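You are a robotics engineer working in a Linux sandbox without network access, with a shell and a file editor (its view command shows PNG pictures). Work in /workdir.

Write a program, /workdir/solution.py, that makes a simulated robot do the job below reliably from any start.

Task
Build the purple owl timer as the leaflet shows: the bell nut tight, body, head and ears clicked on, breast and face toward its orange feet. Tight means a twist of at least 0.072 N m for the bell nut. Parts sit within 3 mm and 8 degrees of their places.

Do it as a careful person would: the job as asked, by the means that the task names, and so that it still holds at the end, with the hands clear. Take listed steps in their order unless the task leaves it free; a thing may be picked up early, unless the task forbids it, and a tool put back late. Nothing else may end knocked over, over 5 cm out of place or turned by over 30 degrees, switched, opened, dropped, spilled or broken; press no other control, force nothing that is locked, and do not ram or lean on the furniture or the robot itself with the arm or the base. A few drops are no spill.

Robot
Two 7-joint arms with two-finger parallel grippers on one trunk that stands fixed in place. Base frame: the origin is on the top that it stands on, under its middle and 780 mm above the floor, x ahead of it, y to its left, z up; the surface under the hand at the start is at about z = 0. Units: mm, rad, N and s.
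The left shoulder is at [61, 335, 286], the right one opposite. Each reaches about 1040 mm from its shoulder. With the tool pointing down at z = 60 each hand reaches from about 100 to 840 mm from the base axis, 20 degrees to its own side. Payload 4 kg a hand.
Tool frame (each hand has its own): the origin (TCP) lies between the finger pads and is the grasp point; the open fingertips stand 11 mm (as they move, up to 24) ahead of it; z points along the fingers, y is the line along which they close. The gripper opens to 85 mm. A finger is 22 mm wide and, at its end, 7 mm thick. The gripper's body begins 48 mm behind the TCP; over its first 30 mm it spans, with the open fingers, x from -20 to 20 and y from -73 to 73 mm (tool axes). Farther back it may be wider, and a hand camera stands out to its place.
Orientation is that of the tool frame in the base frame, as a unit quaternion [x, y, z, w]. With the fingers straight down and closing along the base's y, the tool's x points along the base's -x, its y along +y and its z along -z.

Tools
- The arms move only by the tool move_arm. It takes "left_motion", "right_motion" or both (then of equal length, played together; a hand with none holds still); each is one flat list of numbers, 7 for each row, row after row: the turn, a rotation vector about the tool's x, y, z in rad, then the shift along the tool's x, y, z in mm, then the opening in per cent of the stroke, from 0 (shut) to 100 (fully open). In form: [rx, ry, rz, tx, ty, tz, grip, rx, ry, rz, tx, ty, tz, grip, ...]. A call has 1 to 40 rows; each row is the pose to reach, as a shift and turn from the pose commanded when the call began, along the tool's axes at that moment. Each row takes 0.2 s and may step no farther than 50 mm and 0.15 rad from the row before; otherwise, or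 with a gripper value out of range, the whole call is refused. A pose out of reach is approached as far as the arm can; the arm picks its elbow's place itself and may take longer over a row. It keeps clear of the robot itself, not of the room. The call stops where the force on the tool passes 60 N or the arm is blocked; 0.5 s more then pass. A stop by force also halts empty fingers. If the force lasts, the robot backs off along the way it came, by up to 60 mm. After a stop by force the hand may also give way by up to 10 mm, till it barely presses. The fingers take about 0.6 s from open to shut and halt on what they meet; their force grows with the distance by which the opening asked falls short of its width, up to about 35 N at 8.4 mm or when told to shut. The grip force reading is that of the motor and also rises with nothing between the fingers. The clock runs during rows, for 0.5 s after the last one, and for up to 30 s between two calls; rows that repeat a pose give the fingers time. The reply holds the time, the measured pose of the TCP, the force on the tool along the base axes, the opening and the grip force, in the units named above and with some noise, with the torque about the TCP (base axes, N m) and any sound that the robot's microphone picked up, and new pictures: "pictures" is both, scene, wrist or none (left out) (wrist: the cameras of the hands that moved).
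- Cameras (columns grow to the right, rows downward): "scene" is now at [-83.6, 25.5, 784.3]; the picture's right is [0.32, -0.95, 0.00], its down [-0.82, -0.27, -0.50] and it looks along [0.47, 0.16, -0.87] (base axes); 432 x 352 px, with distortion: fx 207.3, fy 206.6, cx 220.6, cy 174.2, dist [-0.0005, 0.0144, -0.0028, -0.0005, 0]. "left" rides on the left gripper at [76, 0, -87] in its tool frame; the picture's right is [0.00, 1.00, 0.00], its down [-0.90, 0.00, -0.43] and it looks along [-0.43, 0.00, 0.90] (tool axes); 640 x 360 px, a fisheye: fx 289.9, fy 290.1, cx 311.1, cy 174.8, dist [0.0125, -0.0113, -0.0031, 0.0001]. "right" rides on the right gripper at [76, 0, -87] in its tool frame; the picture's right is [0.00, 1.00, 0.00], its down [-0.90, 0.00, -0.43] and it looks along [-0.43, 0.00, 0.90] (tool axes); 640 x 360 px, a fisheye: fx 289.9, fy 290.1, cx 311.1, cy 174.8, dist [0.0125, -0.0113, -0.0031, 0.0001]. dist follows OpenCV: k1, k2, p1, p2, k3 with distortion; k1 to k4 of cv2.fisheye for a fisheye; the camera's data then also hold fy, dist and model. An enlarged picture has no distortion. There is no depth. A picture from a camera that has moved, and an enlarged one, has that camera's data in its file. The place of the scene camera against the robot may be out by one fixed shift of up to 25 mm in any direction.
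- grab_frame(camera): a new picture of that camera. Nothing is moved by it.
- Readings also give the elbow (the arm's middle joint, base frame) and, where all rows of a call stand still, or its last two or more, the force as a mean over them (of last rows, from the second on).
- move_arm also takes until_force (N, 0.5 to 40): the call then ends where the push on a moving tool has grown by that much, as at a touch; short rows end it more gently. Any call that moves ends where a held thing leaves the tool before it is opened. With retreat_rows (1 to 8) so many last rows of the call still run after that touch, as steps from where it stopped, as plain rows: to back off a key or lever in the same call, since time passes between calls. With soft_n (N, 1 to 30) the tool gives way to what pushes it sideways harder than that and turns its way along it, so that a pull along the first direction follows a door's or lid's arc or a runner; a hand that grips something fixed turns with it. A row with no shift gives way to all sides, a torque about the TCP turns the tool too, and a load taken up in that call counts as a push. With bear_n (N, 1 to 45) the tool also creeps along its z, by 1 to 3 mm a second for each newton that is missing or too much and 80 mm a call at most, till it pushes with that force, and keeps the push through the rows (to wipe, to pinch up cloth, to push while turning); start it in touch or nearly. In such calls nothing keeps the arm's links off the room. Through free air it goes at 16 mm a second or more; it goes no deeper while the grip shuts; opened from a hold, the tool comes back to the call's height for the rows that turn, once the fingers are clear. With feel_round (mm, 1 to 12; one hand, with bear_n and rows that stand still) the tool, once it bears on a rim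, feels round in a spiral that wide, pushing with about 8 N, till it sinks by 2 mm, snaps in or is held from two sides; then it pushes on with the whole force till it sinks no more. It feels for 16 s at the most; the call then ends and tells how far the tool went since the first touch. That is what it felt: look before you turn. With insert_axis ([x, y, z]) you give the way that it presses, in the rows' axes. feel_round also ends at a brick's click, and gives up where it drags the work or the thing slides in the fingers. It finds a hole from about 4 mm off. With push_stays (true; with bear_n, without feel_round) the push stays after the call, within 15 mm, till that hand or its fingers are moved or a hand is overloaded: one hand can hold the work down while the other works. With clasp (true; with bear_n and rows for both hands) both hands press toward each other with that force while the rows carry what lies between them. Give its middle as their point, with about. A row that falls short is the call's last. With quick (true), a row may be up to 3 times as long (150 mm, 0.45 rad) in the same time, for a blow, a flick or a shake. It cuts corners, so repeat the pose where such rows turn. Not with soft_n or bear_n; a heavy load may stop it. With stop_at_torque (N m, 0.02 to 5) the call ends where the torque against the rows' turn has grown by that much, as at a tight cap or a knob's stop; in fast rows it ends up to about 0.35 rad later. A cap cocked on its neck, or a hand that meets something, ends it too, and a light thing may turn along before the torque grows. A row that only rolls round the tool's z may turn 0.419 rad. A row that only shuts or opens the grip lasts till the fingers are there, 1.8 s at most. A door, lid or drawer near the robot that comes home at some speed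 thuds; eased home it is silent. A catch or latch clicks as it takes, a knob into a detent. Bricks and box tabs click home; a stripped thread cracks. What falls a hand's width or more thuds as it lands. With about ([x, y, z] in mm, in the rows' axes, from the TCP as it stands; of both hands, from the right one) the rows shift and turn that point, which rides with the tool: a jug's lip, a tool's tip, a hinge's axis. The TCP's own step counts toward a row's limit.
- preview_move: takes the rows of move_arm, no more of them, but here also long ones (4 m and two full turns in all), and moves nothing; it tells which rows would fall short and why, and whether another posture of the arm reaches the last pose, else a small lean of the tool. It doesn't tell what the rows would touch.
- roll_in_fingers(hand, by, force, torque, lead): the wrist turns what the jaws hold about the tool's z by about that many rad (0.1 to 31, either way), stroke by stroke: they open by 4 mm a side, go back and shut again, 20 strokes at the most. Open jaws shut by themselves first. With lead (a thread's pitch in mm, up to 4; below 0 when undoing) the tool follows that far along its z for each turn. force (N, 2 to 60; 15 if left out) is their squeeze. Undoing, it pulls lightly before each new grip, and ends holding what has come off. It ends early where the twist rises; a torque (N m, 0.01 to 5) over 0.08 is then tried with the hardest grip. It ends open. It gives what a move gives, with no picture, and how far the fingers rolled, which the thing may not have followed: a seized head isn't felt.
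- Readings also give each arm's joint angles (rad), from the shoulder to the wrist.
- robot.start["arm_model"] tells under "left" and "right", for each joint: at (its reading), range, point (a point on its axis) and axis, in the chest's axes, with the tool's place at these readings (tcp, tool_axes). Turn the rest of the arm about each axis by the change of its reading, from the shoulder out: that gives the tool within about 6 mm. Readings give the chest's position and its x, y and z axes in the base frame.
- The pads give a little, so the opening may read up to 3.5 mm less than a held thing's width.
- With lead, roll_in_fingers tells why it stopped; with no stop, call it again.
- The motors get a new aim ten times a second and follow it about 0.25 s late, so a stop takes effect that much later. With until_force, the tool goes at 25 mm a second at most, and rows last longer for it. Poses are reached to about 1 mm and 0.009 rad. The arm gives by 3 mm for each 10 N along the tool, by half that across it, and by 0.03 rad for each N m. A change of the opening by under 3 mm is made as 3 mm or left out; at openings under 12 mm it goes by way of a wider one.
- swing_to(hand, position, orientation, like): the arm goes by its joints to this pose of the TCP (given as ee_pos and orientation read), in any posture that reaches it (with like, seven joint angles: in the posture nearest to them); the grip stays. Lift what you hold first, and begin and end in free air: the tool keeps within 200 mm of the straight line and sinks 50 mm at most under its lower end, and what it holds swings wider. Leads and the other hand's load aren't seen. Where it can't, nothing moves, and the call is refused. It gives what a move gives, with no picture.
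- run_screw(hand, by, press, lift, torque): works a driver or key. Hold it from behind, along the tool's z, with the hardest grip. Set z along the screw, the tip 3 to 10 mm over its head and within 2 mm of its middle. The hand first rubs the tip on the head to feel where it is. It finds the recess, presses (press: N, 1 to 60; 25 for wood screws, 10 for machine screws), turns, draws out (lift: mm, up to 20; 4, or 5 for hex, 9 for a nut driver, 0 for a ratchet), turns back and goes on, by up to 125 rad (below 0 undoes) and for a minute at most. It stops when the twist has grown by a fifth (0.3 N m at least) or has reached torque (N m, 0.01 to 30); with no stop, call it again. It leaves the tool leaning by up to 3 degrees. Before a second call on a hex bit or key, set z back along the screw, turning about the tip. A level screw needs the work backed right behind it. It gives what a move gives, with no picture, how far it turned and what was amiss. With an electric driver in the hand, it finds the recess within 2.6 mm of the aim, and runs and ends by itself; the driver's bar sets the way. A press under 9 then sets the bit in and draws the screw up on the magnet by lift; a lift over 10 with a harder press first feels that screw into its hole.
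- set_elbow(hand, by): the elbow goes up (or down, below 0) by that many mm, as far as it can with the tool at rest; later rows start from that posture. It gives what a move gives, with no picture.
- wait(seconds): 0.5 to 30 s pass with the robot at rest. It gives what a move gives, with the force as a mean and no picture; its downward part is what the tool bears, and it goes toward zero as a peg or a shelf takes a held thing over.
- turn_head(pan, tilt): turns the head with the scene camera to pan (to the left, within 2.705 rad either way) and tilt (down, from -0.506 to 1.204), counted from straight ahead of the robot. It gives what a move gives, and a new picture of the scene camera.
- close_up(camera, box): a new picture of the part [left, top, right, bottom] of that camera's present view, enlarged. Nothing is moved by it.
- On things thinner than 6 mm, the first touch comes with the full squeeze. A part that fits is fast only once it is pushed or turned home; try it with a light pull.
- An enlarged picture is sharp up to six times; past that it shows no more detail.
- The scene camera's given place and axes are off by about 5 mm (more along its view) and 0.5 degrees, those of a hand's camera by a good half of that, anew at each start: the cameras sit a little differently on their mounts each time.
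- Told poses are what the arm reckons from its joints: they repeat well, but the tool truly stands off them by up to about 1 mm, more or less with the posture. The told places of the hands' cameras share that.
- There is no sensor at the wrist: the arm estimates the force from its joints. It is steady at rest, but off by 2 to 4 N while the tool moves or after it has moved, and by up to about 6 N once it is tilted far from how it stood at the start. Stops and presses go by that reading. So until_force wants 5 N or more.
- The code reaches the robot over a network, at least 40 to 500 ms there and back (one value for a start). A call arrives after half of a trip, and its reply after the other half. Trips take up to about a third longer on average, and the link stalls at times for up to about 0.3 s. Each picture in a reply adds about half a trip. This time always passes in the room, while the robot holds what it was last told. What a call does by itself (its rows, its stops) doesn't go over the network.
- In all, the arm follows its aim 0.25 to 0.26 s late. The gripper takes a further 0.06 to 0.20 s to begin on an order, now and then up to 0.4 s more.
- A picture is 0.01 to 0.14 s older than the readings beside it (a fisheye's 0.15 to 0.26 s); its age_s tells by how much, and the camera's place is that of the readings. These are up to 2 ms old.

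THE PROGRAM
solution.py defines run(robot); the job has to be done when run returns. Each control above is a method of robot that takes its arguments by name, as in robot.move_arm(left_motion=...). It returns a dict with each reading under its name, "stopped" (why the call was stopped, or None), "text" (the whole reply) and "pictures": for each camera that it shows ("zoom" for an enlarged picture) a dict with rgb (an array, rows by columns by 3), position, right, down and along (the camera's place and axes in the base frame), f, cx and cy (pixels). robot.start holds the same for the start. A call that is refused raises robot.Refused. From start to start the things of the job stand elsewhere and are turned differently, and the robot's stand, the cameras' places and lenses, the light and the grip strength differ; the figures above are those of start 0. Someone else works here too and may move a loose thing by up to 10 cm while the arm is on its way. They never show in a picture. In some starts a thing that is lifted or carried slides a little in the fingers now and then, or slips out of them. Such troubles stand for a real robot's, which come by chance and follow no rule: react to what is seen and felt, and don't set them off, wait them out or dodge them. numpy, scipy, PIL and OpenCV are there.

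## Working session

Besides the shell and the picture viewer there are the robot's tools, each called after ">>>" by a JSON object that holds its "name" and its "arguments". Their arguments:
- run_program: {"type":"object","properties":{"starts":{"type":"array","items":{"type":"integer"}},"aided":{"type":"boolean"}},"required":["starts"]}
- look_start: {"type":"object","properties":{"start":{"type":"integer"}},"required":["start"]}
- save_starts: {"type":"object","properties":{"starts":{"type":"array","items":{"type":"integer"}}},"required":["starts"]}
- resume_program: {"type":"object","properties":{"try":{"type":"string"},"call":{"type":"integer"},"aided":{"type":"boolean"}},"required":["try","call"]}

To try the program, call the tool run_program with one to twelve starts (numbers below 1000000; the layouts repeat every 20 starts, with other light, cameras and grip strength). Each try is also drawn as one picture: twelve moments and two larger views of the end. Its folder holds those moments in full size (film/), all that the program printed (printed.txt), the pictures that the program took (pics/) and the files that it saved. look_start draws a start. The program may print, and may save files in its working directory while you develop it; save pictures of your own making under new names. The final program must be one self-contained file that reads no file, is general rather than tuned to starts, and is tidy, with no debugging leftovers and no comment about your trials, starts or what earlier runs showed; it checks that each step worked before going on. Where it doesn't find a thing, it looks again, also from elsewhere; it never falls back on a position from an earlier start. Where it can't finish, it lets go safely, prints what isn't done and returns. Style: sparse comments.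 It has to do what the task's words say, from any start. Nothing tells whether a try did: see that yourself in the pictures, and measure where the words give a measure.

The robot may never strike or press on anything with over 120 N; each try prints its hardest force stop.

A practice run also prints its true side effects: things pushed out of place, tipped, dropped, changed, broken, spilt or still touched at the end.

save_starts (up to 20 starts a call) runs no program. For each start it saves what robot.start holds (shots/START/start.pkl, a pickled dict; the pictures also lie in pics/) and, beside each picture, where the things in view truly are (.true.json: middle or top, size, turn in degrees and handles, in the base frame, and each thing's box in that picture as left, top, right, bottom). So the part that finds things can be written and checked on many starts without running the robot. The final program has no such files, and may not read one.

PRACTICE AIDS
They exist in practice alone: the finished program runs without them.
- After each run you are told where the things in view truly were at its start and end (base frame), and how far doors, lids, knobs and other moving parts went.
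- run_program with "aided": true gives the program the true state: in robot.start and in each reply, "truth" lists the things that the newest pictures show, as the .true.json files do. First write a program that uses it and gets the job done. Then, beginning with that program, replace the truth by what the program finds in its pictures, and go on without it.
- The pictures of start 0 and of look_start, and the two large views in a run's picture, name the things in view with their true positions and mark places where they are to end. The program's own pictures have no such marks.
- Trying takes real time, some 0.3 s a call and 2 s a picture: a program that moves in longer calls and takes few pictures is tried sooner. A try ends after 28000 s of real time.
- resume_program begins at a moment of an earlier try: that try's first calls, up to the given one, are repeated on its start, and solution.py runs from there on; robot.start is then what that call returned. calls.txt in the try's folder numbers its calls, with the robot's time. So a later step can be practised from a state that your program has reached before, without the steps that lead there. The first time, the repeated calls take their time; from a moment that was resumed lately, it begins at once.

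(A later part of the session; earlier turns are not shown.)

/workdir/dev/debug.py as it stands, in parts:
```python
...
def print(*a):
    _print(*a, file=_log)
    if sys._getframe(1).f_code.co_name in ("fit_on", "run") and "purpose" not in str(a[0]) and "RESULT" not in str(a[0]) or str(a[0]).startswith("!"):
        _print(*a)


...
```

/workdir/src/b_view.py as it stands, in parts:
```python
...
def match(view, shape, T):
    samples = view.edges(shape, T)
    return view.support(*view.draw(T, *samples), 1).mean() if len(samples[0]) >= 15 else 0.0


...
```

```bash
cd /workdir; n=$(grep -n "plan body" runs/030_start328/log.txt | head -1 | cut -d: -f1); sed -n "$n,+175p" runs/030_start328/log.txt | cut -c1-210
```

```text
[235] plan body 2.3 left [425.46 346.86 106.71  -4.19   0.  ] [394.65 111.99 122.71  -4.2    0.  ] 0 (54, np.float64(56.0), np.float64(0.0), 0, 4) (1.3s)
    236 move_arm t=733.3 l [425.9, 346.2, 136.7] F [-0.7, 0.7, 1.0] w 68.5  
      fit042 measure 0.68 [425.2 346.4  34.5] yaw -0.0 lean 0.0 moved [-0.2 -0.5  0. ]
[237] measure body True [425.2 346.4  34.5] yaw -0.0 lean 0.0  (0.4s)
    238 move_arm t=735.8 l [425.2, 346.1, 123.2] F [-1.1, 0.6, 1.1] w 68.5  
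    239 move_arm t=737.7 l [425.1, 345.7, 106.9] F [-1.8, -0.4, 1.8] w 68.5  
    240 move_arm t=739.7 l [425.1, 345.7, 107.1] F [-1.7, -0.2, 2.0] w 54.0  
[240] pick 
[240] in_hand body gain 0 off [] thinks [424.8 346.1  34.5] yaw -0.0 lean 0.0  (0.5s)
    241 move_arm t=745.1 l [370.4, 152.7, 188.8] F [-1.7, 1.7, -0.1] w 54.0  
      fit043 measure 0.67 [395.8 110.7  34.5] yaw 0.1 lean 0.0 moved [ 1.1 -1.3  0. ]
[242] measure base True [395.8 110.7  34.5] yaw 0.1 lean 0.0 
[242] in_hand body gain 0 off [] thinks [370.2 153.3 116.2] yaw -0.5 lean 0.1  (0.2s)
    243 move_arm t=748.6 l [396.8, 110.2, 174.8] F [-1.4, 0.7, 0.2] w 54.0  
      fit044 check_grasp 0.64 [397.4 110.9 103.5] yaw 0.1 lean 0.8 moved [-0.3  0.3  1.1]
      fit045 turned 0.65 [397.4 110.9 103.5] yaw -0.3 lean 0.8 moved [0. 0. 0.]
[244] check_grasp 
[244] in_hand body gain 0 off [] thinks [396.6 111.4 103.3] yaw -0.3 lean 0.6  (0.4s)
    245 move_arm t=751.4 l [397.0, 109.5, 175.3] F [-1.0, 1.2, -0.7] w 54.0  
    246 move_arm t=757.0 l [396.8, 108.9, 126.9] F [-1.2, 0.3, 0.1] w 54.0 {'stopped': "stopped in row 23 (left hand): the force on the tool changed by as much as was asked; the commanded pose now lies on the r
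    247 move_arm t=758.9 l [396.3, 110.2, 124.5] F [-1.6, 0.4, 2.2] w 54.0 {'stopped': "stopped in row 4 (left hand): the force on the tool changed by as much as was asked; the commanded pose now lies on the ro
    248 move_arm t=760.6 l [396.3, 110.3, 124.3] F [-0.9, 0.2, 1.8] w 54.0 {'stopped': "stopped in row 3 (left hand): the force on the tool changed by as much as was asked; the commanded pose now lies on the ro
[248] insert body left [-0.1  1.   2.3] (0.7s)
    249 move_arm t=762.3 l [396.3, 110.3, 124.2] F [-1.3, 0.7, 5.4] w 54.0  
    250 move_arm t=764.0 l [396.3, 110.2, 124.1] F [-2.2, 1.2, 9.9] w 54.0  
    251 move_arm t=765.7 l [396.3, 110.1, 124.0] F [-3.1, 2.1, 14.8] w 54.0  
    252 move_arm t=767.2 l [396.5, 109.8, 124.0] F [-3.8, 2.5, 18.6] w 54.0  
    253 move_arm t=768.8 l [396.8, 109.4, 123.5] F [-4.4, 2.4, 20.5] w 54.0  
    254 move_arm t=770.4 l [395.8, 110.2, 122.7] F [-7.4, 5.4, 26.0] w 54.0 {'heard': 'snap'} 
    255 move_arm t=771.8 l [395.7, 110.2, 122.8] F [-3.5, 2.2, 8.4] w 54.0  
    256 move_arm t=773.2 l [396.0, 110.2, 122.9] F [-2.2, 0.0, 3.5] w 54.0  
    257 move_arm t=775.0 l [396.4, 110.3, 122.1] F [-1.7, -0.7, 0.3] w 60.1  
    258 move_arm t=776.5 l [396.1, 110.3, 134.4] F [-0.6, 1.0, 0.2] w 60.1  
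    259 move_arm t=777.8 l [396.4, 111.0, 155.1] F [-0.7, 0.5, 0.8] w 60.1  
    260 move_arm t=779.9 l [396.1, 110.5, 155.9] F [-0.6, 1.3, 1.2] w 70.0  
      fit046 measure 0.60 [395.6 111.5  34.5] yaw 0.1 lean 0.0 moved [-0.2  0.8  0. ]
[261] measure base True [395.6 111.5  34.5] yaw 0.1 lean 0.0  (0.2s)
      fit047 check_seat 0.67 [396.1 111.   51.1] yaw -0.3 lean 0.4 moved [ 0.5 -0.6  0.6]
      fit048 turned 0.67 [396.1 110.9  51.2] yaw -0.4 lean 0.4 moved [ 0.1 -0.1  0.1]
[262] check_seat body [395.6 111.5  50.5] yaw -0.4 lean 0.0  (0.6s)
[263] plan wing 6.2 left [435.31  15.58  92.76  -3.11   0.  ] [395.89 156.13 124.76  -3.15   0.  ] 0 (6, np.float64(38.0), np.float64(0.0), 0, 4) (0.2s)
    264 move_arm t=787.5 l [435.8, 16.0, 125.9] F [-1.0, 0.5, 0.8] w 20.4  
      fit049 measure 0.67 [435.6  17.1  34.5] yaw 0.3 lean 0.0 moved [0.3 1.5 0. ]
[265] measure wing True [435.6  17.1  34.5] yaw 0.3 lean 0.0  (0.9s)
    266 move_arm t=790.4 l [435.7, 17.3, 112.3] F [-1.9, 0.6, 1.0] w 20.4  
    267 move_arm t=792.6 l [435.1, 16.8, 91.7] F [-0.7, 0.5, 1.2] w 20.4  
    268 move_arm t=794.6 l [435.2, 16.7, 92.0] F [-0.6, 0.4, 1.4] w 6.0  
[268] pick 
[268] in_hand wing gain 0 off [] thinks [435.6  16.7  34.5] yaw 0.3 lean 0.0  (0.9s)
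    269 move_arm t=798.9 l [362.3, 156.8, 176.0] F [-0.1, 0.1, 0.4] w 6.0  
      fit050 measure 0.70 [396.2 111.2  50.5] yaw -0.2 lean 0.0 moved [ 0.6 -0.3  0. ]
[270] measure body True [396.2 111.2  50.5] yaw -0.2 lean 0.0 
[270] in_hand wing gain 0 off [] thinks [362.7 156.8 118.5] yaw -0.3 lean 0.0  (0.2s)
    271 move_arm t=802.2 l [396.4, 156.4, 162.8] F [-2.2, 0.6, -0.1] w 6.0  
    272 move_arm t=803.5 l [396.3, 156.3, 162.8] F [-2.2, 0.6, -0.2] w 6.0  
    273 move_arm t=808.4 l [396.4, 155.9, 124.0] F [-0.9, 0.6, 1.8] w 6.0 {'stopped': "stopped in row 18 (left hand): the force on the tool changed by as much as was asked; the commanded pose now lies on the ro
[273] insert wing left [0.4 0.2 0. ] (0.3s)
    274 move_arm t=810.2 l [396.5, 157.1, 124.4] F [-0.7, 3.2, 2.3] w 12.5  
    275 move_arm t=811.8 l [396.8, 156.2, 141.4] F [-1.2, 0.7, -0.2] w 12.7  
    276 move_arm t=813.0 l [396.1, 156.2, 157.2] F [-1.3, 0.5, -0.1] w 12.7  
    277 move_arm t=815.5 l [396.4, 156.2, 163.0] F [-1.1, 1.2, -0.4] w 70.8  
      fit051 measure 0.72 [396.1 110.7  50.5] yaw -0.4 lean 0.0 moved [-0.1 -0.5  0. ]
[278] measure body True [396.1 110.7  50.5] yaw -0.4 lean 0.0  (0.2s)
      fit052 check_seat 0.67 [397.1 155.2  66.3] yaw 0.5 lean 0.3 moved [ 0.6 -0.1 -0.1]
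[279] check_seat wing [396.5 155.3  66.5] yaw -0.4 lean 0.0  (0.4s)
[280] plan wing 6.2 left [435.48 -44.13  92.76  -3.12   0.  ] [395.75  66.09 124.76  -3.15   0.  ] 0 (6, np.float64(38.0), np.float64(0.0), 0, 4) (0.1s)
    281 move_arm t=821.9 l [435.4, -45.4, 143.6] F [-0.8, 0.9, 0.2] w 20.4  
    282 move_arm t=823.9 l [434.9, -44.8, 127.0] F [-0.9, 0.4, 2.1] w 20.4  
      fit053 measure 0.61 [435.6 -43.3  34.5] yaw 0.8 lean 0.0 moved [0.1 0.8 0. ]
[283] measure wing True [435.6 -43.3  34.5] yaw 0.8 lean 0.0  (0.8s)
    284 move_arm t=826.5 l [435.4, -44.4, 112.6] F [-0.5, 0.4, 0.4] w 20.4  
    285 move_arm t=828.7 l [435.4, -44.4, 92.6] F [-1.0, 0.2, 2.4] w 20.4  
    286 move_arm t=830.8 l [435.5, -44.3, 92.7] F [-0.8, 1.0, 2.2] w 6.0  
[286] pick 
[286] in_hand wing gain 0 off [] thinks [435.6 -44.3  34.5] yaw 0.8 lean 0.0  (0.8s)
    287 move_arm t=834.4 l [361.0, 65.6, 176.1] F [-0.9, -0.7, -0.9] w 6.0  
      fit054 measure 0.70 [396.  111.6  50.5] yaw -0.4 lean 0.0 moved [-0.1  0.9  0. ]
[288] measure body True [396.  111.6  50.5] yaw -0.4 lean 0.0 
[288] in_hand wing gain 0 off [] thinks [360.7  65.6 117.9] yaw -0.3 lean 0.3  (0.2s)
    289 move_arm t=837.6 l [395.3, 65.7, 163.9] F [-1.9, 0.9, -0.1] w 6.0  
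    290 move_arm t=839.0 l [395.7, 66.8, 163.9] F [-2.8, 0.1, 0.6] w 6.0  
    291 move_arm t=843.7 l [395.5, 66.6, 124.7] F [-0.4, 0.5, 4.1] w 6.0  
[291] insert wing left [-0.1 -0.4  0. ] (0.3s)
    292 move_arm t=845.3 l [395.6, 66.0, 123.4] F [-0.8, -2.0, 3.5] w 12.7  
    293 move_arm t=846.9 l [396.2, 66.9, 140.9] F [-1.3, 0.7, -1.6] w 12.7  
    294 move_arm t=848.1 l [395.5, 67.1, 157.3] F [-1.3, 1.0, -0.8] w 12.7  
    295 move_arm t=850.8 l [396.0, 66.8, 163.1] F [-0.4, 0.5, -0.4] w 70.4  
      fit055 measure 0.70 [395.7 112.6  50.5] yaw -0.5 lean 0.0 moved [-0.3  1.   0. ]
[296] measure body True [395.7 112.6  50.5] yaw -0.5 lean 0.0  (0.2s)
      fit056 check_seat 0.70 [395.8  68.3  67.2] yaw -1.2 lean 0.4 moved [0.6 0.2 0.7]
[297] check_seat wing [395.3  68.   66.5] yaw -0.5 lean 0.0  (0.4s)
    299 move_arm t=856.7 l [429.3, 223.8, 153.3] F [-0.9, -0.6, 0.1] w 85.3  
    302 move_arm t=862.0 l [430.5, 223.6, 152.8] F [-1.7, 0.1, 0.5] w 85.3  
      fit057 inspect 0.54 [430.  225.9  34.3] yaw 0.0 lean 0.6
[303] inspect head 0.54 [430.  225.9  34.5] yaw 0.0 lean 0.0  (5.0s)
[303] find head True [430.  225.9  34.5] yaw 0.0 lean 0.0  (5.0s)
    305 move_arm t=870.7 l [470.1, 226.4, 172.8] F [-1.2, 0.3, 0.2] w 85.3  
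      vote 1.00
[306] face head [430.  225.9  34.5] yaw 0.0 lean 0.0  (0.1s)
[307] plan head 6.4 left [431.62 225.87  67.15  -3.14  -0.1 ] [397.31 112.63 137.15  -3.15  -0.1 ] 0 (56, np.float64(16.940756169408882), np.float64(-0.10471975511965978), 0, 4) (0.2s)
    308 move_arm t=875.0 l [432.1, 226.1, 154.0] F [0.9, 0.1, 1.3] w 70.4  
    309 move_arm t=877.6 l [431.7, 225.7, 121.3] F [-1.0, 0.7, 0.8] w 70.4  
      fit059 measure 0.60 [430.  225.6  34.5] yaw 0.2 lean 0.0 moved [ 0.1 -0.2  0. ]
[310] measure head True [430.  225.6  34.5] yaw 0.2 lean 0.0  (0.5s)
    311 move_arm t=880.0 l [432.2, 225.8, 107.5] F [-0.9, 0.8, 0.4] w 70.4  
    312 move_arm t=883.0 l [432.1, 225.7, 67.0] F [-0.7, 0.5, 2.1] w 70.4  
    313 move_arm t=884.9 l [432.3, 225.6, 67.3] F [-0.7, 0.5, 2.3] w 56.0  
[313] pick 
[313] in_hand head gain 0 off [] thinks [430.  225.6  34.5] yaw 0.2 lean 0.0  (0.5s)
    314 move_arm t=888.7 l [347.0, 113.4, 163.4] F [-0.8, 1.1, -0.5] w 56.0  
      fit060 measure 0.57 [396.2 112.4  50.5] yaw -0.4 lean 0.0 moved [ 0.6 -0.3  0. ]
[315] measure body True [396.2 112.4  50.5] yaw -0.4 lean 0.0 
[315] in_hand head gain 0 off [] thinks [344.6 113.4 130.6] yaw -0.6 lean 0.3  (0.2s)
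    316 move_arm t=892.0 l [399.2, 112.8, 151.0] F [-0.6, 0.9, 1.0] w 56.0  
      fit061 check_grasp 0.65 [398.8 112.9 120.2] yaw -0.2 lean 0.8 moved [0.8 0.  2.4]
      fit062 turned 0.65 [398.8 112.9 120.2] yaw -0.5 lean 0.8 moved [-0. -0. -0.]
[317] check_grasp 
[317] in_hand head gain 0 off [] thinks [397.7 112.9 120.5] yaw -0.5 lean 0.6  (0.3s)
    318 move_arm t=894.3 l [398.2, 112.4, 151.3] F [-0.6, 0.9, 0.9] w 56.0  
    319 move_arm t=897.0 l [398.1, 112.4, 138.8] F [-1.8, 0.5, 1.4] w 56.0 {'stopped': "stopped in row 9 (left hand): the force on the tool changed by as much as was asked; the commanded pose now lies on the ro
    320 move_arm t=898.8 l [398.6, 112.2, 138.8] F [-1.0, 0.9, 1.0] w 56.0 {'stopped': "stopped in row 4 (left hand): the force on the tool changed by as much as was asked; the commanded pose now lies on the ro
    321 move_arm t=900.4 l [398.2, 112.3, 146.5] F [0.3, 0.7, -0.5] w 56.0  
    322 move_arm t=901.9 l [397.5, 112.2, 146.3] F [0.5, 0.4, 0.0] w 56.0  
    323 move_arm t=904.1 l [397.8, 112.4, 138.5] F [0.0, 0.3, 1.3] w 56.0 {'stopped': "stopped in row 6 (left hand): the force on the tool changed by as much as was asked; the commanded pose now lies on the row
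    324 move_arm t=905.8 l [397.9, 112.3, 138.5] F [-0.7, 0.8, 1.1] w 56.0 {'stopped': "stopped in row 4 (left hand): the force on the tool changed by as much as was asked; the commanded pose now lies on the ro
    325 move_arm t=907.5 l [398.0, 112.3, 147.1] F [-1.6, 0.2, -0.7] w 56.0  
    326 move_arm t=908.8 l [400.7, 112.3, 146.6] F [-1.1, 0.4, -0.4] w 56.0  
    327 move_arm t=911.0 l [399.2, 111.7, 138.9] F [-3.7, 0.6, 3.1] w 56.0 {'stopped': "stopped in row 6 (left hand): the force on the tool changed by as much as was asked; the commanded pose now lies on the ro
    328 move_arm t=912.8 l [399.2, 111.6, 138.9] F [-2.4, 0.6, 2.7] w 56.0 {'stopped': "stopped in row 4 (left hand): the force on the tool changed by as much as was asked; the commanded pose now lies on the ro
    329 move_arm t=914.5 l [399.7, 112.1, 146.5] F [-0.6, 0.7, -0.7] w 56.0  
    330 move_arm t=915.8 l [398.1, 110.4, 147.3] F [-0.9, 0.3, 0.9] w 56.0  
    331 move_arm t=918.1 l [398.0, 110.9, 138.9] F [-1.3, 0.5, 1.7] w 56.0 {'stopped': "stopped in row 6 (left hand): the force on the tool changed by as much as was asked; the commanded pose now lies on the ro
    332 move_arm t=919.9 l [398.2, 110.8, 138.9] F [-1.5, 0.7, 1.2] w 56.0 {'stopped': "stopped in row 4 (left hand): the force on the tool changed by as much as was asked; the commanded pose now lies on the ro
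    333 move_arm t=921.4 l [398.1, 111.0, 146.4] F [-0.5, 0.6, -0.4] w 56.0  
    334 move_arm t=922.8 l [398.6, 113.2, 146.6] F [-0.5, 0.1, -0.2] w 56.0  
    335 move_arm t=925.1 l [398.2, 112.6, 138.7] F [-1.0, 0.0, 2.2] w 56.0 {'stopped': "stopped in row 6 (left hand): the force on the tool changed by as much as was asked; the commanded pose now lies on the ro
    336 move_arm t=926.8 l [398.5, 112.5, 138.6] F [-2.4, -0.2, 1.8] w 56.0 {'stopped': "stopped in row 4 (left hand): the force on the tool changed by as much as was asked; the commanded pose now lies on the r
    337 move_arm t=928.5 l [398.6, 112.9, 146.5] F [-1.5, 0.5, -0.6] w 56.0  
    338 move_arm t=930.0 l [395.6, 111.3, 146.4] F [0.1, 0.5, -0.7] w 56.0  
    339 move_arm t=932.3 l [396.3, 111.4, 138.7] F [-0.2, 0.7, 1.0] w 56.0 {'stopped': "stopped in row 6 (left hand): the force on the tool changed by as much as was asked; the commanded pose now lies on the ro
    340 move_arm t=934.2 l [396.3, 111.3, 138.7] F [-1.1, 0.9, 0.5] w 56.0 {'stopped': "stopped in row 4 (left hand): the force on the tool changed by as much as was asked; the commanded pose now lies on the ro
    341 move_arm t=935.8 l [396.4, 110.9, 146.9] F [-0.5, 1.1, -1.2] w 56.0  
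    342 move_arm t=937.2 l [400.6, 112.8, 146.8] F [-0.7, 0.6, -0.7] w 56.0  
    343 move_arm t=939.1 l [401.3, 112.1, 143.5] F [-0.6, 0.9, 1.5] w 56.0 {'stopped': "stopped in row 4 (left hand): the force on the tool changed by as much as was asked; the commanded pose now lies on the ro
    344 move_arm t=940.9 l [401.4, 112.1, 143.5] F [-2.1, 0.6, 0.9] w 56.0 {'stopped': "stopped in row 3 (left hand): the force on the tool changed by as much as was asked; the commanded pose now lies on the ro
    345 move_arm t=942.5 l [400.9, 112.9, 151.3] F [-0.6, 0.3, -1.3] w 56.0  
Fitting the head: it does not go on.
    346 move_arm t=946.4 l [327.8, 214.6, 79.0] F [-1.4, 0.3, 1.1] w 56.0  
    347 move_arm t=949.0 l [328.8, 214.0, 67.3] F [-1.0, 1.2, 2.4] w 56.0 {'stopped': "stopped in row 8 (left hand): the force on the tool changed by as much as was asked; the commanded pose now lies on the row
    348 move_arm t=950.6 l [328.7, 214.0, 67.3] F [-1.6, 1.4, 2.5] w 56.0 {'stopped': "stopped in row 3 (left hand): the force on the tool changed by as much as was asked; the commanded pose now lies on the row
    349 move_arm t=952.4 l [328.7, 214.0, 67.2] F [-1.5, 1.4, 1.8] w 77.1  
    350 move_arm t=954.4 l [328.5, 214.0, 100.2] F [-1.7, 0.3, -0.6] w 77.1  
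    351 move_arm t=956.4 l [328.4, 213.9, 99.8] F [-1.7, 0.3, -0.6] w 83.2  
    352 move_arm t=958.6 l [328.0, 214.1, 140.4] F [-0.1, -0.1, -0.3] w 83.2  
    353 move_arm t=960.4 l [326.8, 213.6, 280.7] F [-0.6, 0.9, -0.2] w 83.2  
    354 move_arm t=964.3 l [261.0, 669.3, 330.3] F [-1.5, 0.7, 0.0] w 83.2  
    355 swing_to t=969.8 l [260.2, 670.7, 329.7] F [-0.4, 0.5, -0.1] w 83.2  
    357 move_arm t=977.1 l [398.0, 113.0, 150.1] F [-1.5, 1.3, 0.2] w 83.2  
    360 move_arm t=982.3 l [396.3, 112.2, 153.2] F [-0.9, 0.9, 1.4] w 83.2  
      fit063 inspect 0.67 [395.2 111.8  50.7] yaw -1.3 lean 0.8
[361] inspect body 0.67 [395.2 111.8  50.7] yaw -1.3 lean 0.0  (7.1s)
[361] find_owl [396.2 112.4  34.5] yaw 0.1 lean 0.0 (7.1s)
    363 move_arm t=994.7 l [327.5, 214.3, 153.2] F [-0.5, -0.2, 1.9] w 83.2  
    366 move_arm t=999.8 l [327.5, 214.6, 153.2] F [-1.4, 0.3, 0.4] w 83.2  
      fit065 inspect 0.53 [326.2 214.1  34.3] yaw -0.6 lean 0.7
[367] inspect head 0.53 [326.2 214.1  34.5] yaw -0.6 lean 0.0  (3.9s)
[367] find head True [326.2 214.1  34.5] yaw -0.6 lean 0.0  (3.9s)
    369 move_arm t=1007.0 l [367.1, 214.2, 153.4] F [-2.8, 0.3, 1.2] w 83.2  
      vote 1.00
[370] face head [326.2 214.1  34.5] yaw -0.6 lean 0.0  (0.1s)
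[371] plan head 2.1 left [326.2  214.06  66.29  -3.15   0.  ] [396.24 112.38 136.29  -3.15   0.  ] 0 (56, np.float64(16.0), np.float64(0.0), 0, 4) (0.2s)
    372 move_arm t=1011.1 l [326.0, 214.8, 120.5] F [-0.4, 0.7, 1.0] w 70.4  
      fit067 measure 0.57 [326.5 214.1  34.5] yaw -0.3 lean 0.0 moved [0.3 0.  0. ]
[373] measure head True [326.5 214.1  34.5] yaw -0.3 lean 0.0  (0.4s)
    374 move_arm t=1013.4 l [326.6, 214.7, 106.2] F [-0.7, 1.2, 0.1] w 70.4  
    375 move_arm t=1016.1 l [326.8, 214.2, 66.8] F [-1.7, 0.2, 1.5] w 70.4  
```

```bash
cd /workdir; grep -B16 -A12 "met something" runs/030_start341/log.txt | cut -c1-220
```

```text
    162 move_arm t=294.8 r [343.1, 163.0, 135.0] F [0.2, 1.0, -0.3] w 70.0  
      fit027 measure 0.67 [345.1 162.5  36. ] yaw -0.9 lean 0.0 moved [ 0.2 -0.1  0. ]
[163] measure base True [345.1 162.5  36. ] yaw -0.9 lean 0.0  (0.2s)
      fit028 check_seat 0.57 [344.9 163.1  75.6] yaw -0.9 lean 0.4 moved [-0.2  0.5 -0.1]
[164] check_seat bell [345.1 162.5  75.6] yaw -0.9 lean 0.0  (0.4s)
    165 move_arm t=297.6 r [342.9, 163.9, 279.2] F [-0.1, 1.2, -0.9] w 70.0  
    166 move_arm t=301.7 r [328.6, -429.0, 400.7] F [-0.1, 0.1, 0.5] w 70.0  
    167 swing_to t=303.4 r [330.4, -429.9, 399.9] F [0.1, 0.6, -3.1] w 70.0  
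[168] plan bell nut 9.4 left [275.57 428.43  62.3   -4.19   0.  ] [345.13 162.54 111.9   -4.21   0.  ] 0 (17.6, np.float64(6.0), 0, 0, 4) (0.3s)
    169 move_arm t=308.7 l [275.9, 428.0, 135.6] F [0.2, 1.4, -0.9] w 31.7  
    170 move_arm t=311.3 l [275.7, 427.8, 93.4] F [-1.3, 1.1, -0.3] w 31.7  
      fit029 measure 0.42 [275.3 427.3  36. ] yaw -0.0 lean 0.0 moved [-0.3 -1.2  0. ]
[171] measure bell nut True [275.3 427.3  36. ] yaw -0.0 lean 0.0  (0.2s)
    172 move_arm t=312.2 l [275.6, 426.6, 79.1] F [-1.1, 0.2, 0.0] w 31.7  
    173 move_arm t=313.4 l [275.6, 427.2, 74.5] F [1.2, 0.4, 2.2] w 31.7 {'stopped': "stopped in row 3 (left hand): the force on the tool changed by as much as was asked; the commanded pose now lies on the row's line, as
    174 move_arm t=314.5 l [276.0, 427.4, 74.2] F [0.6, -1.6, 0.9] w 31.7 {'stopped': "stopped in row 3 (left hand): the force on the tool changed by as much as was asked; the commanded pose now lies on the row's line, a
Fitting the bell nut: the hand met something on its way down.
    175 move_arm t=315.8 l [275.2, 426.9, 74.2] F [1.2, -0.6, 0.3] w 37.6  
    176 move_arm t=317.2 l [275.4, 427.0, 114.4] F [0.4, 1.7, -0.6] w 37.6  
    177 move_arm t=318.5 l [275.1, 427.2, 279.8] F [0.3, 0.7, -1.6] w 37.6  
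    178 move_arm t=321.0 l [260.4, 669.2, 330.0] F [-0.1, 0.8, -0.3] w 37.6  
    179 swing_to t=328.5 l [259.9, 670.4, 329.7] F [1.0, 1.3, 0.5] w 37.6  
    181 move_arm t=334.8 l [345.7, 161.9, 136.3] F [-0.6, 0.2, -1.2] w 85.1  
    184 move_arm t=338.4 l [346.2, 162.2, 135.6] F [1.3, 1.7, -0.9] w 85.1  
      fit030 inspect 0.09 [425.3 227.8  -1.8] yaw -45.5 lean 0.0
[185] inspect base 0.00 [345.1 162.5  36. ] yaw -0.9 lean 0.0  (2.7s)
[185] find_owl [345.1 162.5  36. ] yaw -0.9 lean 0.0 (2.7s)
    187 move_arm t=343.9 l [275.7, 427.2, 137.1] F [0.6, -0.3, -0.3] w 85.1  
    190 move_arm t=347.9 l [275.7, 427.0, 138.9] F [1.2, 0.5, -2.2] w 85.1  
```

```bash
cd /workdir; python - <<'E'
import glob,re
for f in sorted(glob.glob('runs/02[2-3]_*/log.txt')+glob.glob('runs/030_*/log.txt')):
    L=open(f).read().split('\n'); out=[]
    for i,l in enumerate(L):
        m=re.search(r'check_grasp ([\d.]+) .*moved (\[.*\])',l)
        if m:
            name=next((re.search(r'in_hand (\w+)',k).group(1) for k in L[i:i+5] if 'in_hand' in k),'?')
            left=next((re.search(r'left (\[.*\])',k).group(1) if 'left [' in k else 'FAIL' for k in L[i:i+45] if re.search(r'\] insert |Fitting',k)),'?')
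            out.append(f"{name} {m.group(1)} {m.group(2)} -> {left}")
    cal=[re.sub(r'\s+',' ',l.split('calibrate')[1][:40]) for l in L if '] calibrate' in l]
    print(f[5:17], ' | '.join(out))
E
```

```text
022_start200 
022_start202 
022_start204 
022_start206 
022_start208 
022_start211 
022_start213 
022_start215 
022_start217 
022_start219 
023_start217 
023_start219 
023_start221 
023_start223 
023_start225 
023_start227 
023_start229 
023_start230 
023_start232 
023_start234 
023_start236 
023_start238 
030_start321 body 0.65 [-0.2  0.4 -0.3] -> [0.6 0.4 0.8] | head 0.60 [-0.5 -0.2  0.7] -> [0.2 0.  1.8]
030_start325 body 0.63 [ 0.2 -0.2 -0.4] -> [-0.1  0.   0.9] | head 0.59 [ 1.  -0.3  0.3] -> [ 1.2 -0.2  1.9]
030_start326 body 0.65 [ 0.  -0.   0.1] -> [0.4 0.  1.1] | head 0.58 [-0.4 -0.2  0.3] -> [ 0.2 -0.3  1.7]
030_start327 body 0.67 [ 0.1 -0.1 -0.7] -> [-0.3 -0.6  0.3] | head 0.59 [ 0.9 -0.3  0.3] -> [ 0.1 -0.1  1.2]
030_start328 body 0.64 [-0.3  0.3  1.1] -> [-0.1  1.   2.3] | head 0.65 [0.8 0.  2.4] -> FAIL | head 0.63 [ 0.4 -0.   2.2] -> FAIL | head 0.61 [0.3 0.2 2.4] -> FAIL | head 0.62 [-0.2 -0.1  1.8] -> FAIL
030_start329 body 0.67 [ 0.3 -0.5 -1.4] -> [-0.2 -0.5 -0.3] | head 0.64 [ 1.8 -0.1 -0.7] -> [ 0.9 -0.6  0.7]
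030_start330 body 0.66 [-0.2  0.3 -0.5] -> [0.3 0.1 0.9] | head 0.66 [0.3 0.1 0.7] -> [ 0.1 -0.5  1.9]
030_start331 body 0.66 [-0.2  0.3  0.1] -> [0.1 0.1 1.2] | head 0.63 [ 0.9 -0.   0.4] -> [ 0.8 -0.3  1.9]
030_start332 body 0.65 [ 0.2 -0.1  0.4] -> [ 0.3 -0.7  1.8] | head 0.60 [ 0.5 -0.4  0.8] -> [ 0.6 -0.4  2.2]
030_start339 body 0.66 [ 0.  -0.  -1.5] -> [-0.   0.2 -0.5] | head 0.61 [ 0.8 -0.1 -0.6] -> [ 0.7 -0.   0.5]
030_start341 body 0.70 [-0.4  0.1  0.4] -> [ 0.  -0.8  1.6] | head 0.62 [-0.1 -0.1  0.5] -> [ 0.4 -0.4  1.9]
030_start356 body 0.65 [-0.3  0.5  0.3] -> [0.1 0.1 1.7] | head 0.63 [0.7 0.  1.5] -> [-0.4 -0.5  2.8]
```

```bash
cd /workdir; grep -A32 "met something" runs/030_start341/log.txt | tail -20 | cut -c1-200; grep -h "calibrate\|take_stock" -A1 runs/030_start328/log.txt | grep -v move_arm | cut -c1-200; grep -h "insert ear\|insert wing\|insert bridge\|insert bell" runs/030_*/log.txt | awk '{$1="";print}' | sed 's/(.*//' | sort | awk '{printf "%s;", $0} END{print ""}' | sed 's/insert//g; s/left//g; s/  */ /g'
```

```text
      fit032 inspect 0.42 [275.4 427.3  35.8] yaw -0.0 lean 2.0
[191] inspect bell nut 0.42 [275.4 427.3  36. ] yaw -0.0 lean 0.0  (1.4s)
[191] find bell nut True [275.4 427.3  36. ] yaw -0.0 lean 0.0  (1.4s)
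[192] plan bell nut 8.4 left [275.4  427.33  62.3   -3.14   0.  ] [345.13 162.54 111.9   -3.16   0.  ] 0 (17.6, np.float64(6.0), 0, 0, 4) (0.3s)
    193 move_arm t=353.5 l [276.4, 426.9, 136.5] F [1.4, 1.4, -2.0] w 31.1  
    194 move_arm t=356.1 l [275.8, 426.9, 93.2] F [0.9, 0.1, -0.2] w 31.1  
      fit034 measure 0.47 [275.3 427.3  36. ] yaw -0.0 lean 0.0 moved [-0.1 -0.   0. ]
[195] measure bell nut True [275.3 427.3  36. ] yaw -0.0 lean 0.0  (0.1s)
    196 move_arm t=357.1 l [275.7, 426.5, 78.8] F [1.6, -0.5, -1.4] w 31.1  
    197 move_arm t=358.6 l [275.8, 426.6, 62.6] F [1.2, 0.1, -0.2] w 31.1  
    198 move_arm t=360.2 l [275.8, 426.6, 62.5] F [1.2, 0.0, -0.2] w 18.0  
[198] pick 
[198] in_hand bell nut gain 0 off [] thinks [275.3 426.6  36. ] yaw -0.0 lean 0.0  (0.2s)
    199 move_arm t=364.3 l [312.8, 162.6, 142.1] F [0.7, 1.9, -1.7] w 18.0  
      fit035 measure 0.71 [345.5 162.2  36. ] yaw -1.0 lean 0.0 moved [ 0.3 -0.3  0. ]
[200] measure base True [345.5 162.2  36. ] yaw -1.0 lean 0.0 
[200] in_hand bell nut gain 0 off [] thinks [312.4 162.6 115.6] yaw -0.9 lean 0.2  (0.2s)
    201 move_arm t=366.4 l [346.6, 162.5, 130.2] F [2.5, 0.3, -0.4] w 18.0  
    202 move_arm t=367.3 l [346.7, 162.5, 130.3] F [2.5, 0.3, -0.4] w 18.0  
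    203 move_arm t=369.2 l [346.5, 162.3, 119.9] F [1.3, 0.6, -3.2] w 18.0 {'stopped': "stopped in row 7 (left hand): the force on the tool changed by as much as was asked; the commanded pose now lies
      fit001 calibrate 0.81 [353.  111.5 132.9] yaw -180.0 lean 179.6 moved [-1.3 -1.2 -1.2]
[34] calibrate left True [-1.7  -0.44 -1.7 ] [ 0.13  0.2  -0.18] (0.8s)
--
[40] take_stock 
      base [395.1 112.   34.5] yaw 0.5 lean 0.0
--
      fit004 calibrate 0.85 [354.9 107.1 139. ] yaw -179.5 lean 179.7 moved [-0.9 -4.3 -0.1]
[47] calibrate right True [-4.19 -0.83 -0.48] [-0.01  0.01  0.2 ] (0.7s)
[48] plan white gear 9.9 right [246.67 326.3   63.32  -3.56   0.  ] [418.63 112.21  90.32  -3.87   0.  ] 5 (12, np.float64(8.5), np.float64(0.0), 0, 4) (4.3s)
 bell [ 0.4 -0. 0.3] ; bell [ 0.9 -0.1 0.5] ; bell [-0. -0.1 0.4] ; bell [-0.1 0.2 0.2] ; bell [-0.6 0.2 0.5] ; bell [0.1 0. 0.2] ; bell [0.1 0.1 0.4] ; bell [0.1 0.4 0.4] ; bell [0.2 0.2 0.4] ; bell [0.3 1. 0.5] ; bell [0.5 0.1 0.2] ; bell [0.5 0.6 0.2] ; bell nut [ 0.6 -0.3 5.7] ; bell nut [ 0.9 -0.3 5.8] ; bell nut [-0. 1.3 5.7] ; bell nut [-0.1 0.8 5.8] ; bell nut [-0.2 0. 5.7] ; bell nut [-0.5 0. 5.6] ; bell nut [-0.5 0.6 5.6] ; bell nut [-0.7 -0. 5.7] ; bell nut [-0.7 0.1 5.9] ; bell nut [-0.8 0.3 6. ] ; bell nut [0.2 1. 6.1] ; bell nut [0.3 0.2 6. ] ; bridge [ 0. -0.1 0.2] ; bridge [ 0. -0.8 -0.1] ; bridge [ 0.1 -0.1 0.1] ; bridge [ 0.1 0.9 -0.6] ; bridge [ 0.5 -0.2 0.2] ; bridge [-0. -0.2 0.1] ; bridge [-0.1 0. -0.2] ; bridge [-0.1 0.1 -0.1] ; bridge [-0.3 0.5 -0.4] ; bridge [-0.4 0.5 -0.2] ; bridge [-0.4 0.7 -0.1] ; bridge [0.5 0.1 0. ] ; ear [ 0.2 -0.1 1.2] ; ear [ 0.2 -0.4 1.2] ; ear [ 0.2 -0.6 1.4] ; ear [ 0.2 -0.6 1.7] ; ear [ 0.2 -0.9 0.9] ; ear [ 0.3 -0.5 1. ] ; ear [ 0.3 -0.6 1.3] ; ear [ 0.3 -0.6 1.4] ; ear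 [ 0.4 -0.7 1.1] ; ear [ 0.5 -0.3 1.2] ; ear [ 0.5 -0.4 1.3] ; ear [ 0.6 -0.3 1. ] ; ear [ 0.6 -0.3 1.1] ; ear [ 0.8 -0.5 0.8] ; ear [ 1. -0.8 1.1] ; ear [-0. 0.1 1.2] ; ear [-0.1 -0.3 1.1] ; ear [0.1 0.4 1. ] ; ear [0.1 0.8 0.8] ; ear [0.2 0.2 1.5] ; ear [0.3 0.1 1.6] ; ear [0.3 0.2 1.2] ; wing [ 0. -0.5 -0. ] ; wing [ 0.1 -0.8 4.1] ; wing [ 0.1 0.2 -0.1] ; wing [ 0.1 0.2 -0.2] ; wing [ 0.3 -0. -0.1] ; wing [ 0.4 -0.1 0.1] ; wing [ 0.4 -0.3 -0.2] ; wing [ 0.4 -0.5 -0.3] ; wing [ 0.4 0.2 -0.2] ; wing [ 0.9 -0.1 -0.4] ; wing [ 1.1 -0.5 0.1] ; wing [-0. 0.2 -0.1] ; wing [-0.1 -0.4 0. ] ; wing [-0.1 -0.6 0.3] ; wing [-0.2 -0.3 -0.2] ; wing [-0.2 -0.3 0.1] ; wing [-0.2 -0.6 -0.1] ; wing [-0.2 -0.6 -0.4] ; wing [-0.3 -0.5 0.1] ; wing [-0.4 0.3 0.2] ; wing [-0.5 -0.1 -0.3] ; wing [-0.7 -0.2 -0.1] ; wing [0.1 0.2 0.1] ; wing [0.4 0.2 0. ] ;
```

```bash
cd /workdir; python - <<'E'
import glob,re,collections,numpy as np
S=collections.defaultdict(list)
for f in sorted(glob.glob('runs/02[2-3]_*/log.txt')+glob.glob('runs/030_*/log.txt')):
    L=open(f).read().split('\n')
    for i,l in enumerate(L):
        m=re.match(r'\s+fit\d+ (\w+) ([\d.]+) (.*)',l)
        if not m: continue
        who,score=m.group(1),float(m.group(2))
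        nxt=next((k for k in L[i+1:i+4] if k.startswith('[') or k.startswith('Fitting')),'')
        name=re.sub(r'^\[\d+\] \w+ ','',nxt); name=re.split(r' (True|False|\[|\d|None)',name)[0][:22]
        mv=re.search(r'moved \[(.*)\]',l)
        mv=[float(x) for x in mv.group(1).split()] if mv else [0,0,0]
        S[who,name].append((score,*mv,f[5:17]))
for k,v in sorted(S.items()):
    a=np.array([x[:4] for x in v]); o=np.argsort(a[:,0])
    print(k,len(v),'score low',a[o[:4],0],'med',np.median(a[:,0]),'dz',a[:,3].min(),a[:,3].max(),'dxy max',np.sort(np.hypot(a[:,1],a[:,2]))[-3:].round(1))
E
grep -h "turned" runs/030_*/log.txt | awk '{print $3, $(NF-7)}' | tr '\n' ';'
```

```text
('calibrate', 'left') 34 score low [0.75 0.76 0.76 0.77] med 0.81 dz -8.1 3.6 dxy max [3.2 5.8 6.1]
('calibrate', 'right') 34 score low [0.75 0.77 0.77 0.77] med 0.795 dz -8.3 7.8 dxy max [4.4 4.8 6.2]
('check_grasp', '') 27 score low [0.58 0.59 0.59 0.6 ] med 0.64 dz -1.5 2.4 dxy max [0.9 1.  1.8]
('check_seat', 'bell') 12 score low [0.53 0.54 0.55 0.56] med 0.57 dz -1.3 1.4 dxy max [0.8 0.8 1. ]
('check_seat', 'bell nut') 12 score low [0.38 0.42 0.44 0.46] med 0.49 dz -1.4 1.1 dxy max [0.4 0.5 0.9]
('check_seat', 'body') 12 score low [0.65 0.66 0.66 0.67] med 0.68 dz -1.0 0.6 dxy max [0.6 0.8 0.8]
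('check_seat', 'bridge') 12 score low [0.67 0.69 0.7  0.7 ] med 0.71 dz -1.4 1.5 dxy max [0.9 0.9 1.3]
('check_seat', 'ear') 22 score low [0.64 0.64 0.65 0.65] med 0.665 dz 0.2 3.4 dxy max [0.8 0.8 1.2]
('check_seat', 'gold gear') 12 score low [0.53 0.56 0.58 0.58] med 0.61 dz -2.8 1.7 dxy max [0.6 0.8 0.8]
('check_seat', 'head') 11 score low [0.58 0.59 0.6  0.6 ] med 0.61 dz -0.8 0.9 dxy max [0.6 0.6 0.6]
('check_seat', 'red gear') 12 score low [0.49 0.49 0.5  0.51] med 0.54 dz -4.4 1.6 dxy max [0.7 0.8 1.4]
('check_seat', 'spring barrel') 12 score low [0.48 0.52 0.57 0.6 ] med 0.65 dz -2.0 1.6 dxy max [1.  1.1 1.3]
('check_seat', 'white gear') 12 score low [0.46 0.48 0.5  0.51] med 0.53 dz -0.9 1.7 dxy max [0.8 0.8 0.8]
('check_seat', 'wing') 24 score low [0.64 0.66 0.67 0.67] med 0.695 dz -1.6 0.8 dxy max [0.7 0.8 1. ]
('inspect', 'base') 43 score low [0.09 0.12 0.61 0.61] med 0.67 dz 0.0 0.0 dxy max [0. 0. 0.]
('inspect', 'bell') 2 score low [0.03 0.51] med 0.27 dz 0.0 0.0 dxy max [0. 0.]
('inspect', 'bell nut') 6 score low [0.11 0.42 0.44 0.46] med 0.45 dz 0.0 0.0 dxy max [0. 0. 0.]
('inspect', 'body') 35 score low [0.61 0.63 0.63 0.64] med 0.67 dz 0.0 0.0 dxy max [0. 0. 0.]
('inspect', 'bridge') 2 score low [0.26 0.64] med 0.45 dz 0.0 0.0 dxy max [0. 0.]
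('inspect', 'ear') 17 score low [0.01 0.01 0.07 0.43] med 0.56 dz 0.0 0.0 dxy max [0. 0. 0.]
('inspect', 'gold gear') 5 score low [0.01 0.02 0.43 0.44] med 0.43 dz 0.0 0.0 dxy max [0. 0. 0.]
('inspect', 'head') 48 score low [0.14 0.19 0.22 0.23] med 0.535 dz 0.0 0.0 dxy max [0. 0. 0.]
('inspect', 'red gear') 11 score low [0.14 0.17 0.3  0.35] med 0.44 dz 0.0 0.0 dxy max [0. 0. 0.]
('inspect', 'spring barrel') 4 score low [0.02 0.09 0.46 0.7 ] med 0.275 dz 0.0 0.0 dxy max [0. 0. 0.]
('inspect', 'white gear') 6 score low [0.09 0.09 0.3  0.54] med 0.42000000000000004 dz 0.0 0.0 dxy max [0. 0. 0.]
('measure', 'base') 520 score low [0.06 0.06 0.06 0.06] med 0.685 dz 0.0 0.0 dxy max [3.3 3.7 4. ]
('measure', 'bell') 33 score low [0.46 0.51 0.52 0.55] med 0.63 dz 0.0 0.0 dxy max [2.  2.2 2.3]
('measure', 'bell nut') 37 score low [0.38 0.42 0.43 0.45] med 0.47 dz 0.0 0.0 dxy max [1.8 2.  2.3]
('measure', 'body') 226 score low [0.5  0.52 0.53 0.54] med 0.69 dz 0.0 0.0 dxy max [1.4 1.4 1.4]
('measure', 'bridge') 33 score low [0.64 0.66 0.67 0.67] med 0.69 dz 0.0 0.0 dxy max [2.4 2.4 2.6]
('measure', 'ear') 75 score low [0.02 0.53 0.56 0.57] med 0.62 dz 0.0 0.0 dxy max [ 2.1  3.  10.3]
('measure', 'gold gear') 35 score low [0.05 0.49 0.49 0.5 ] med 0.55 dz 0.0 0.0 dxy max [ 2.2  3.1 14. ]
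('measure', 'head') 165 score low [0.04 0.04 0.04 0.04] med 0.56 dz 0.0 0.0 dxy max [3.8 3.9 4.7]
('measure', 'red gear') 37 score low [0.45 0.49 0.53 0.57] med 0.66 dz 0.0 0.0 dxy max [1.8 2.2 2.8]
('measure', 'spring barrel') 34 score low [0.05 0.59 0.64 0.65] med 0.74 dz 0.0 0.0 dxy max [ 2.5  2.7 14.8]
('measure', 'white gear') 37 score low [0.11 0.53 0.57 0.57] med 0.62 dz 0.0 0.0 dxy max [2.4 2.4 8.3]
('measure', 'wing') 64 score low [0.58 0.58 0.59 0.59] med 0.64 dz 0.0 0.0 dxy max [1.5 2.3 2.8]
('sits', 'bell') 20 score low [0.49 0.54 0.54 0.55] med 0.565 dz -0.6 1.9 dxy max [0.8 0.9 1.1]
('sits', 'bell nut') 20 score low [0.4  0.42 0.43 0.43] med 0.525 dz -2.3 1.5 dxy max [0.6 0.8 0.9]
('sits', 'body') 20 score low [0.62 0.64 0.65 0.65] med 0.685 dz -0.7 1.0 dxy max [0.5 0.5 0.8]
('sits', 'bridge') 20 score low [0.69 0.69 0.7  0.7 ] med 0.715 dz -1.1 1.8 dxy max [0.7 0.7 0.7]
('sits', 'ear') 37 score low [0.61 0.63 0.64 0.65] med 0.67 dz -0.1 2.5 dxy max [1.2 1.5 1.8]
('sits', 'gold gear') 20 score low [0.53 0.56 0.58 0.6 ] med 0.64 dz -2.0 1.0 dxy max [0.8 0.9 1. ]
('sits', 'head') 20 score low [0.52 0.52 0.58 0.6 ] med 0.62 dz -0.7 1.5 dxy max [0.7 0.9 1.4]
('sits', 'red gear') 22 score low [0.1  0.12 0.51 0.51] med 0.56 dz -10.3 2.1 dxy max [1.  1.1 1.1]
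('sits', 'spring barrel') 20 score low [0.5  0.51 0.56 0.58] med 0.66 dz -2.2 2.5 dxy max [0.8 0.9 1.2]
('sits', 'white gear') 22 score low [0.5  0.5  0.51 0.54] med 0.58 dz -0.4 1.8 dxy max [0.7 0.8 0.9]
('sits', 'wing') 40 score low [0.63 0.65 0.66 0.66] med 0.695 dz -2.4 1.1 dxy max [0.8 0.9 0.9]
('turned', '') 27 score low [0.58 0.6  0.61 0.61] med 0.64 dz -0.2 0.1 dxy max [0.2 0.2 0.3]
('turned', 'body') 12 score low [0.65 0.66 0.66 0.67] med 0.675 dz 0.0 0.1 dxy max [0.  0.  0.1]
('turned', 'head') 11 score low [0.58 0.59 0.6  0.6 ] med 0.61 dz -0.1 -0.0 dxy max [0.  0.  0.1]
0.65 lean;0.67 yaw;0.62 0.9;0.61 -1.7;0.64 0.9;0.66 yaw;0.58 lean;0.59 -1.0;0.65 0.1;0.66 yaw;0.61 0.3;0.61 yaw;0.68 lean;0.70 yaw;0.60 yaw;0.62 yaw;0.65 yaw;0.67 -0.4;0.65 yaw;0.63 yaw;0.62 yaw;0.62 yaw;0.67 yaw;0.70 -1.4;0.64 yaw;0.63 yaw;0.66 0.7;0.69 0.2;0.66 yaw;0.63 yaw;0.67 yaw;0.69 1.2;0.63 0.8;0.63 1.1;0.65 yaw;0.65 0.5;0.61 yaw;0.60 yaw;0.66 yaw;0.68 yaw;0.61 yaw;0.58 yaw;0.71 -0.6;0.74 yaw;0.63 -0.9;0.60 yaw;0.65 yaw;0.67 yaw;0.63 yaw;0.62 yaw;
```

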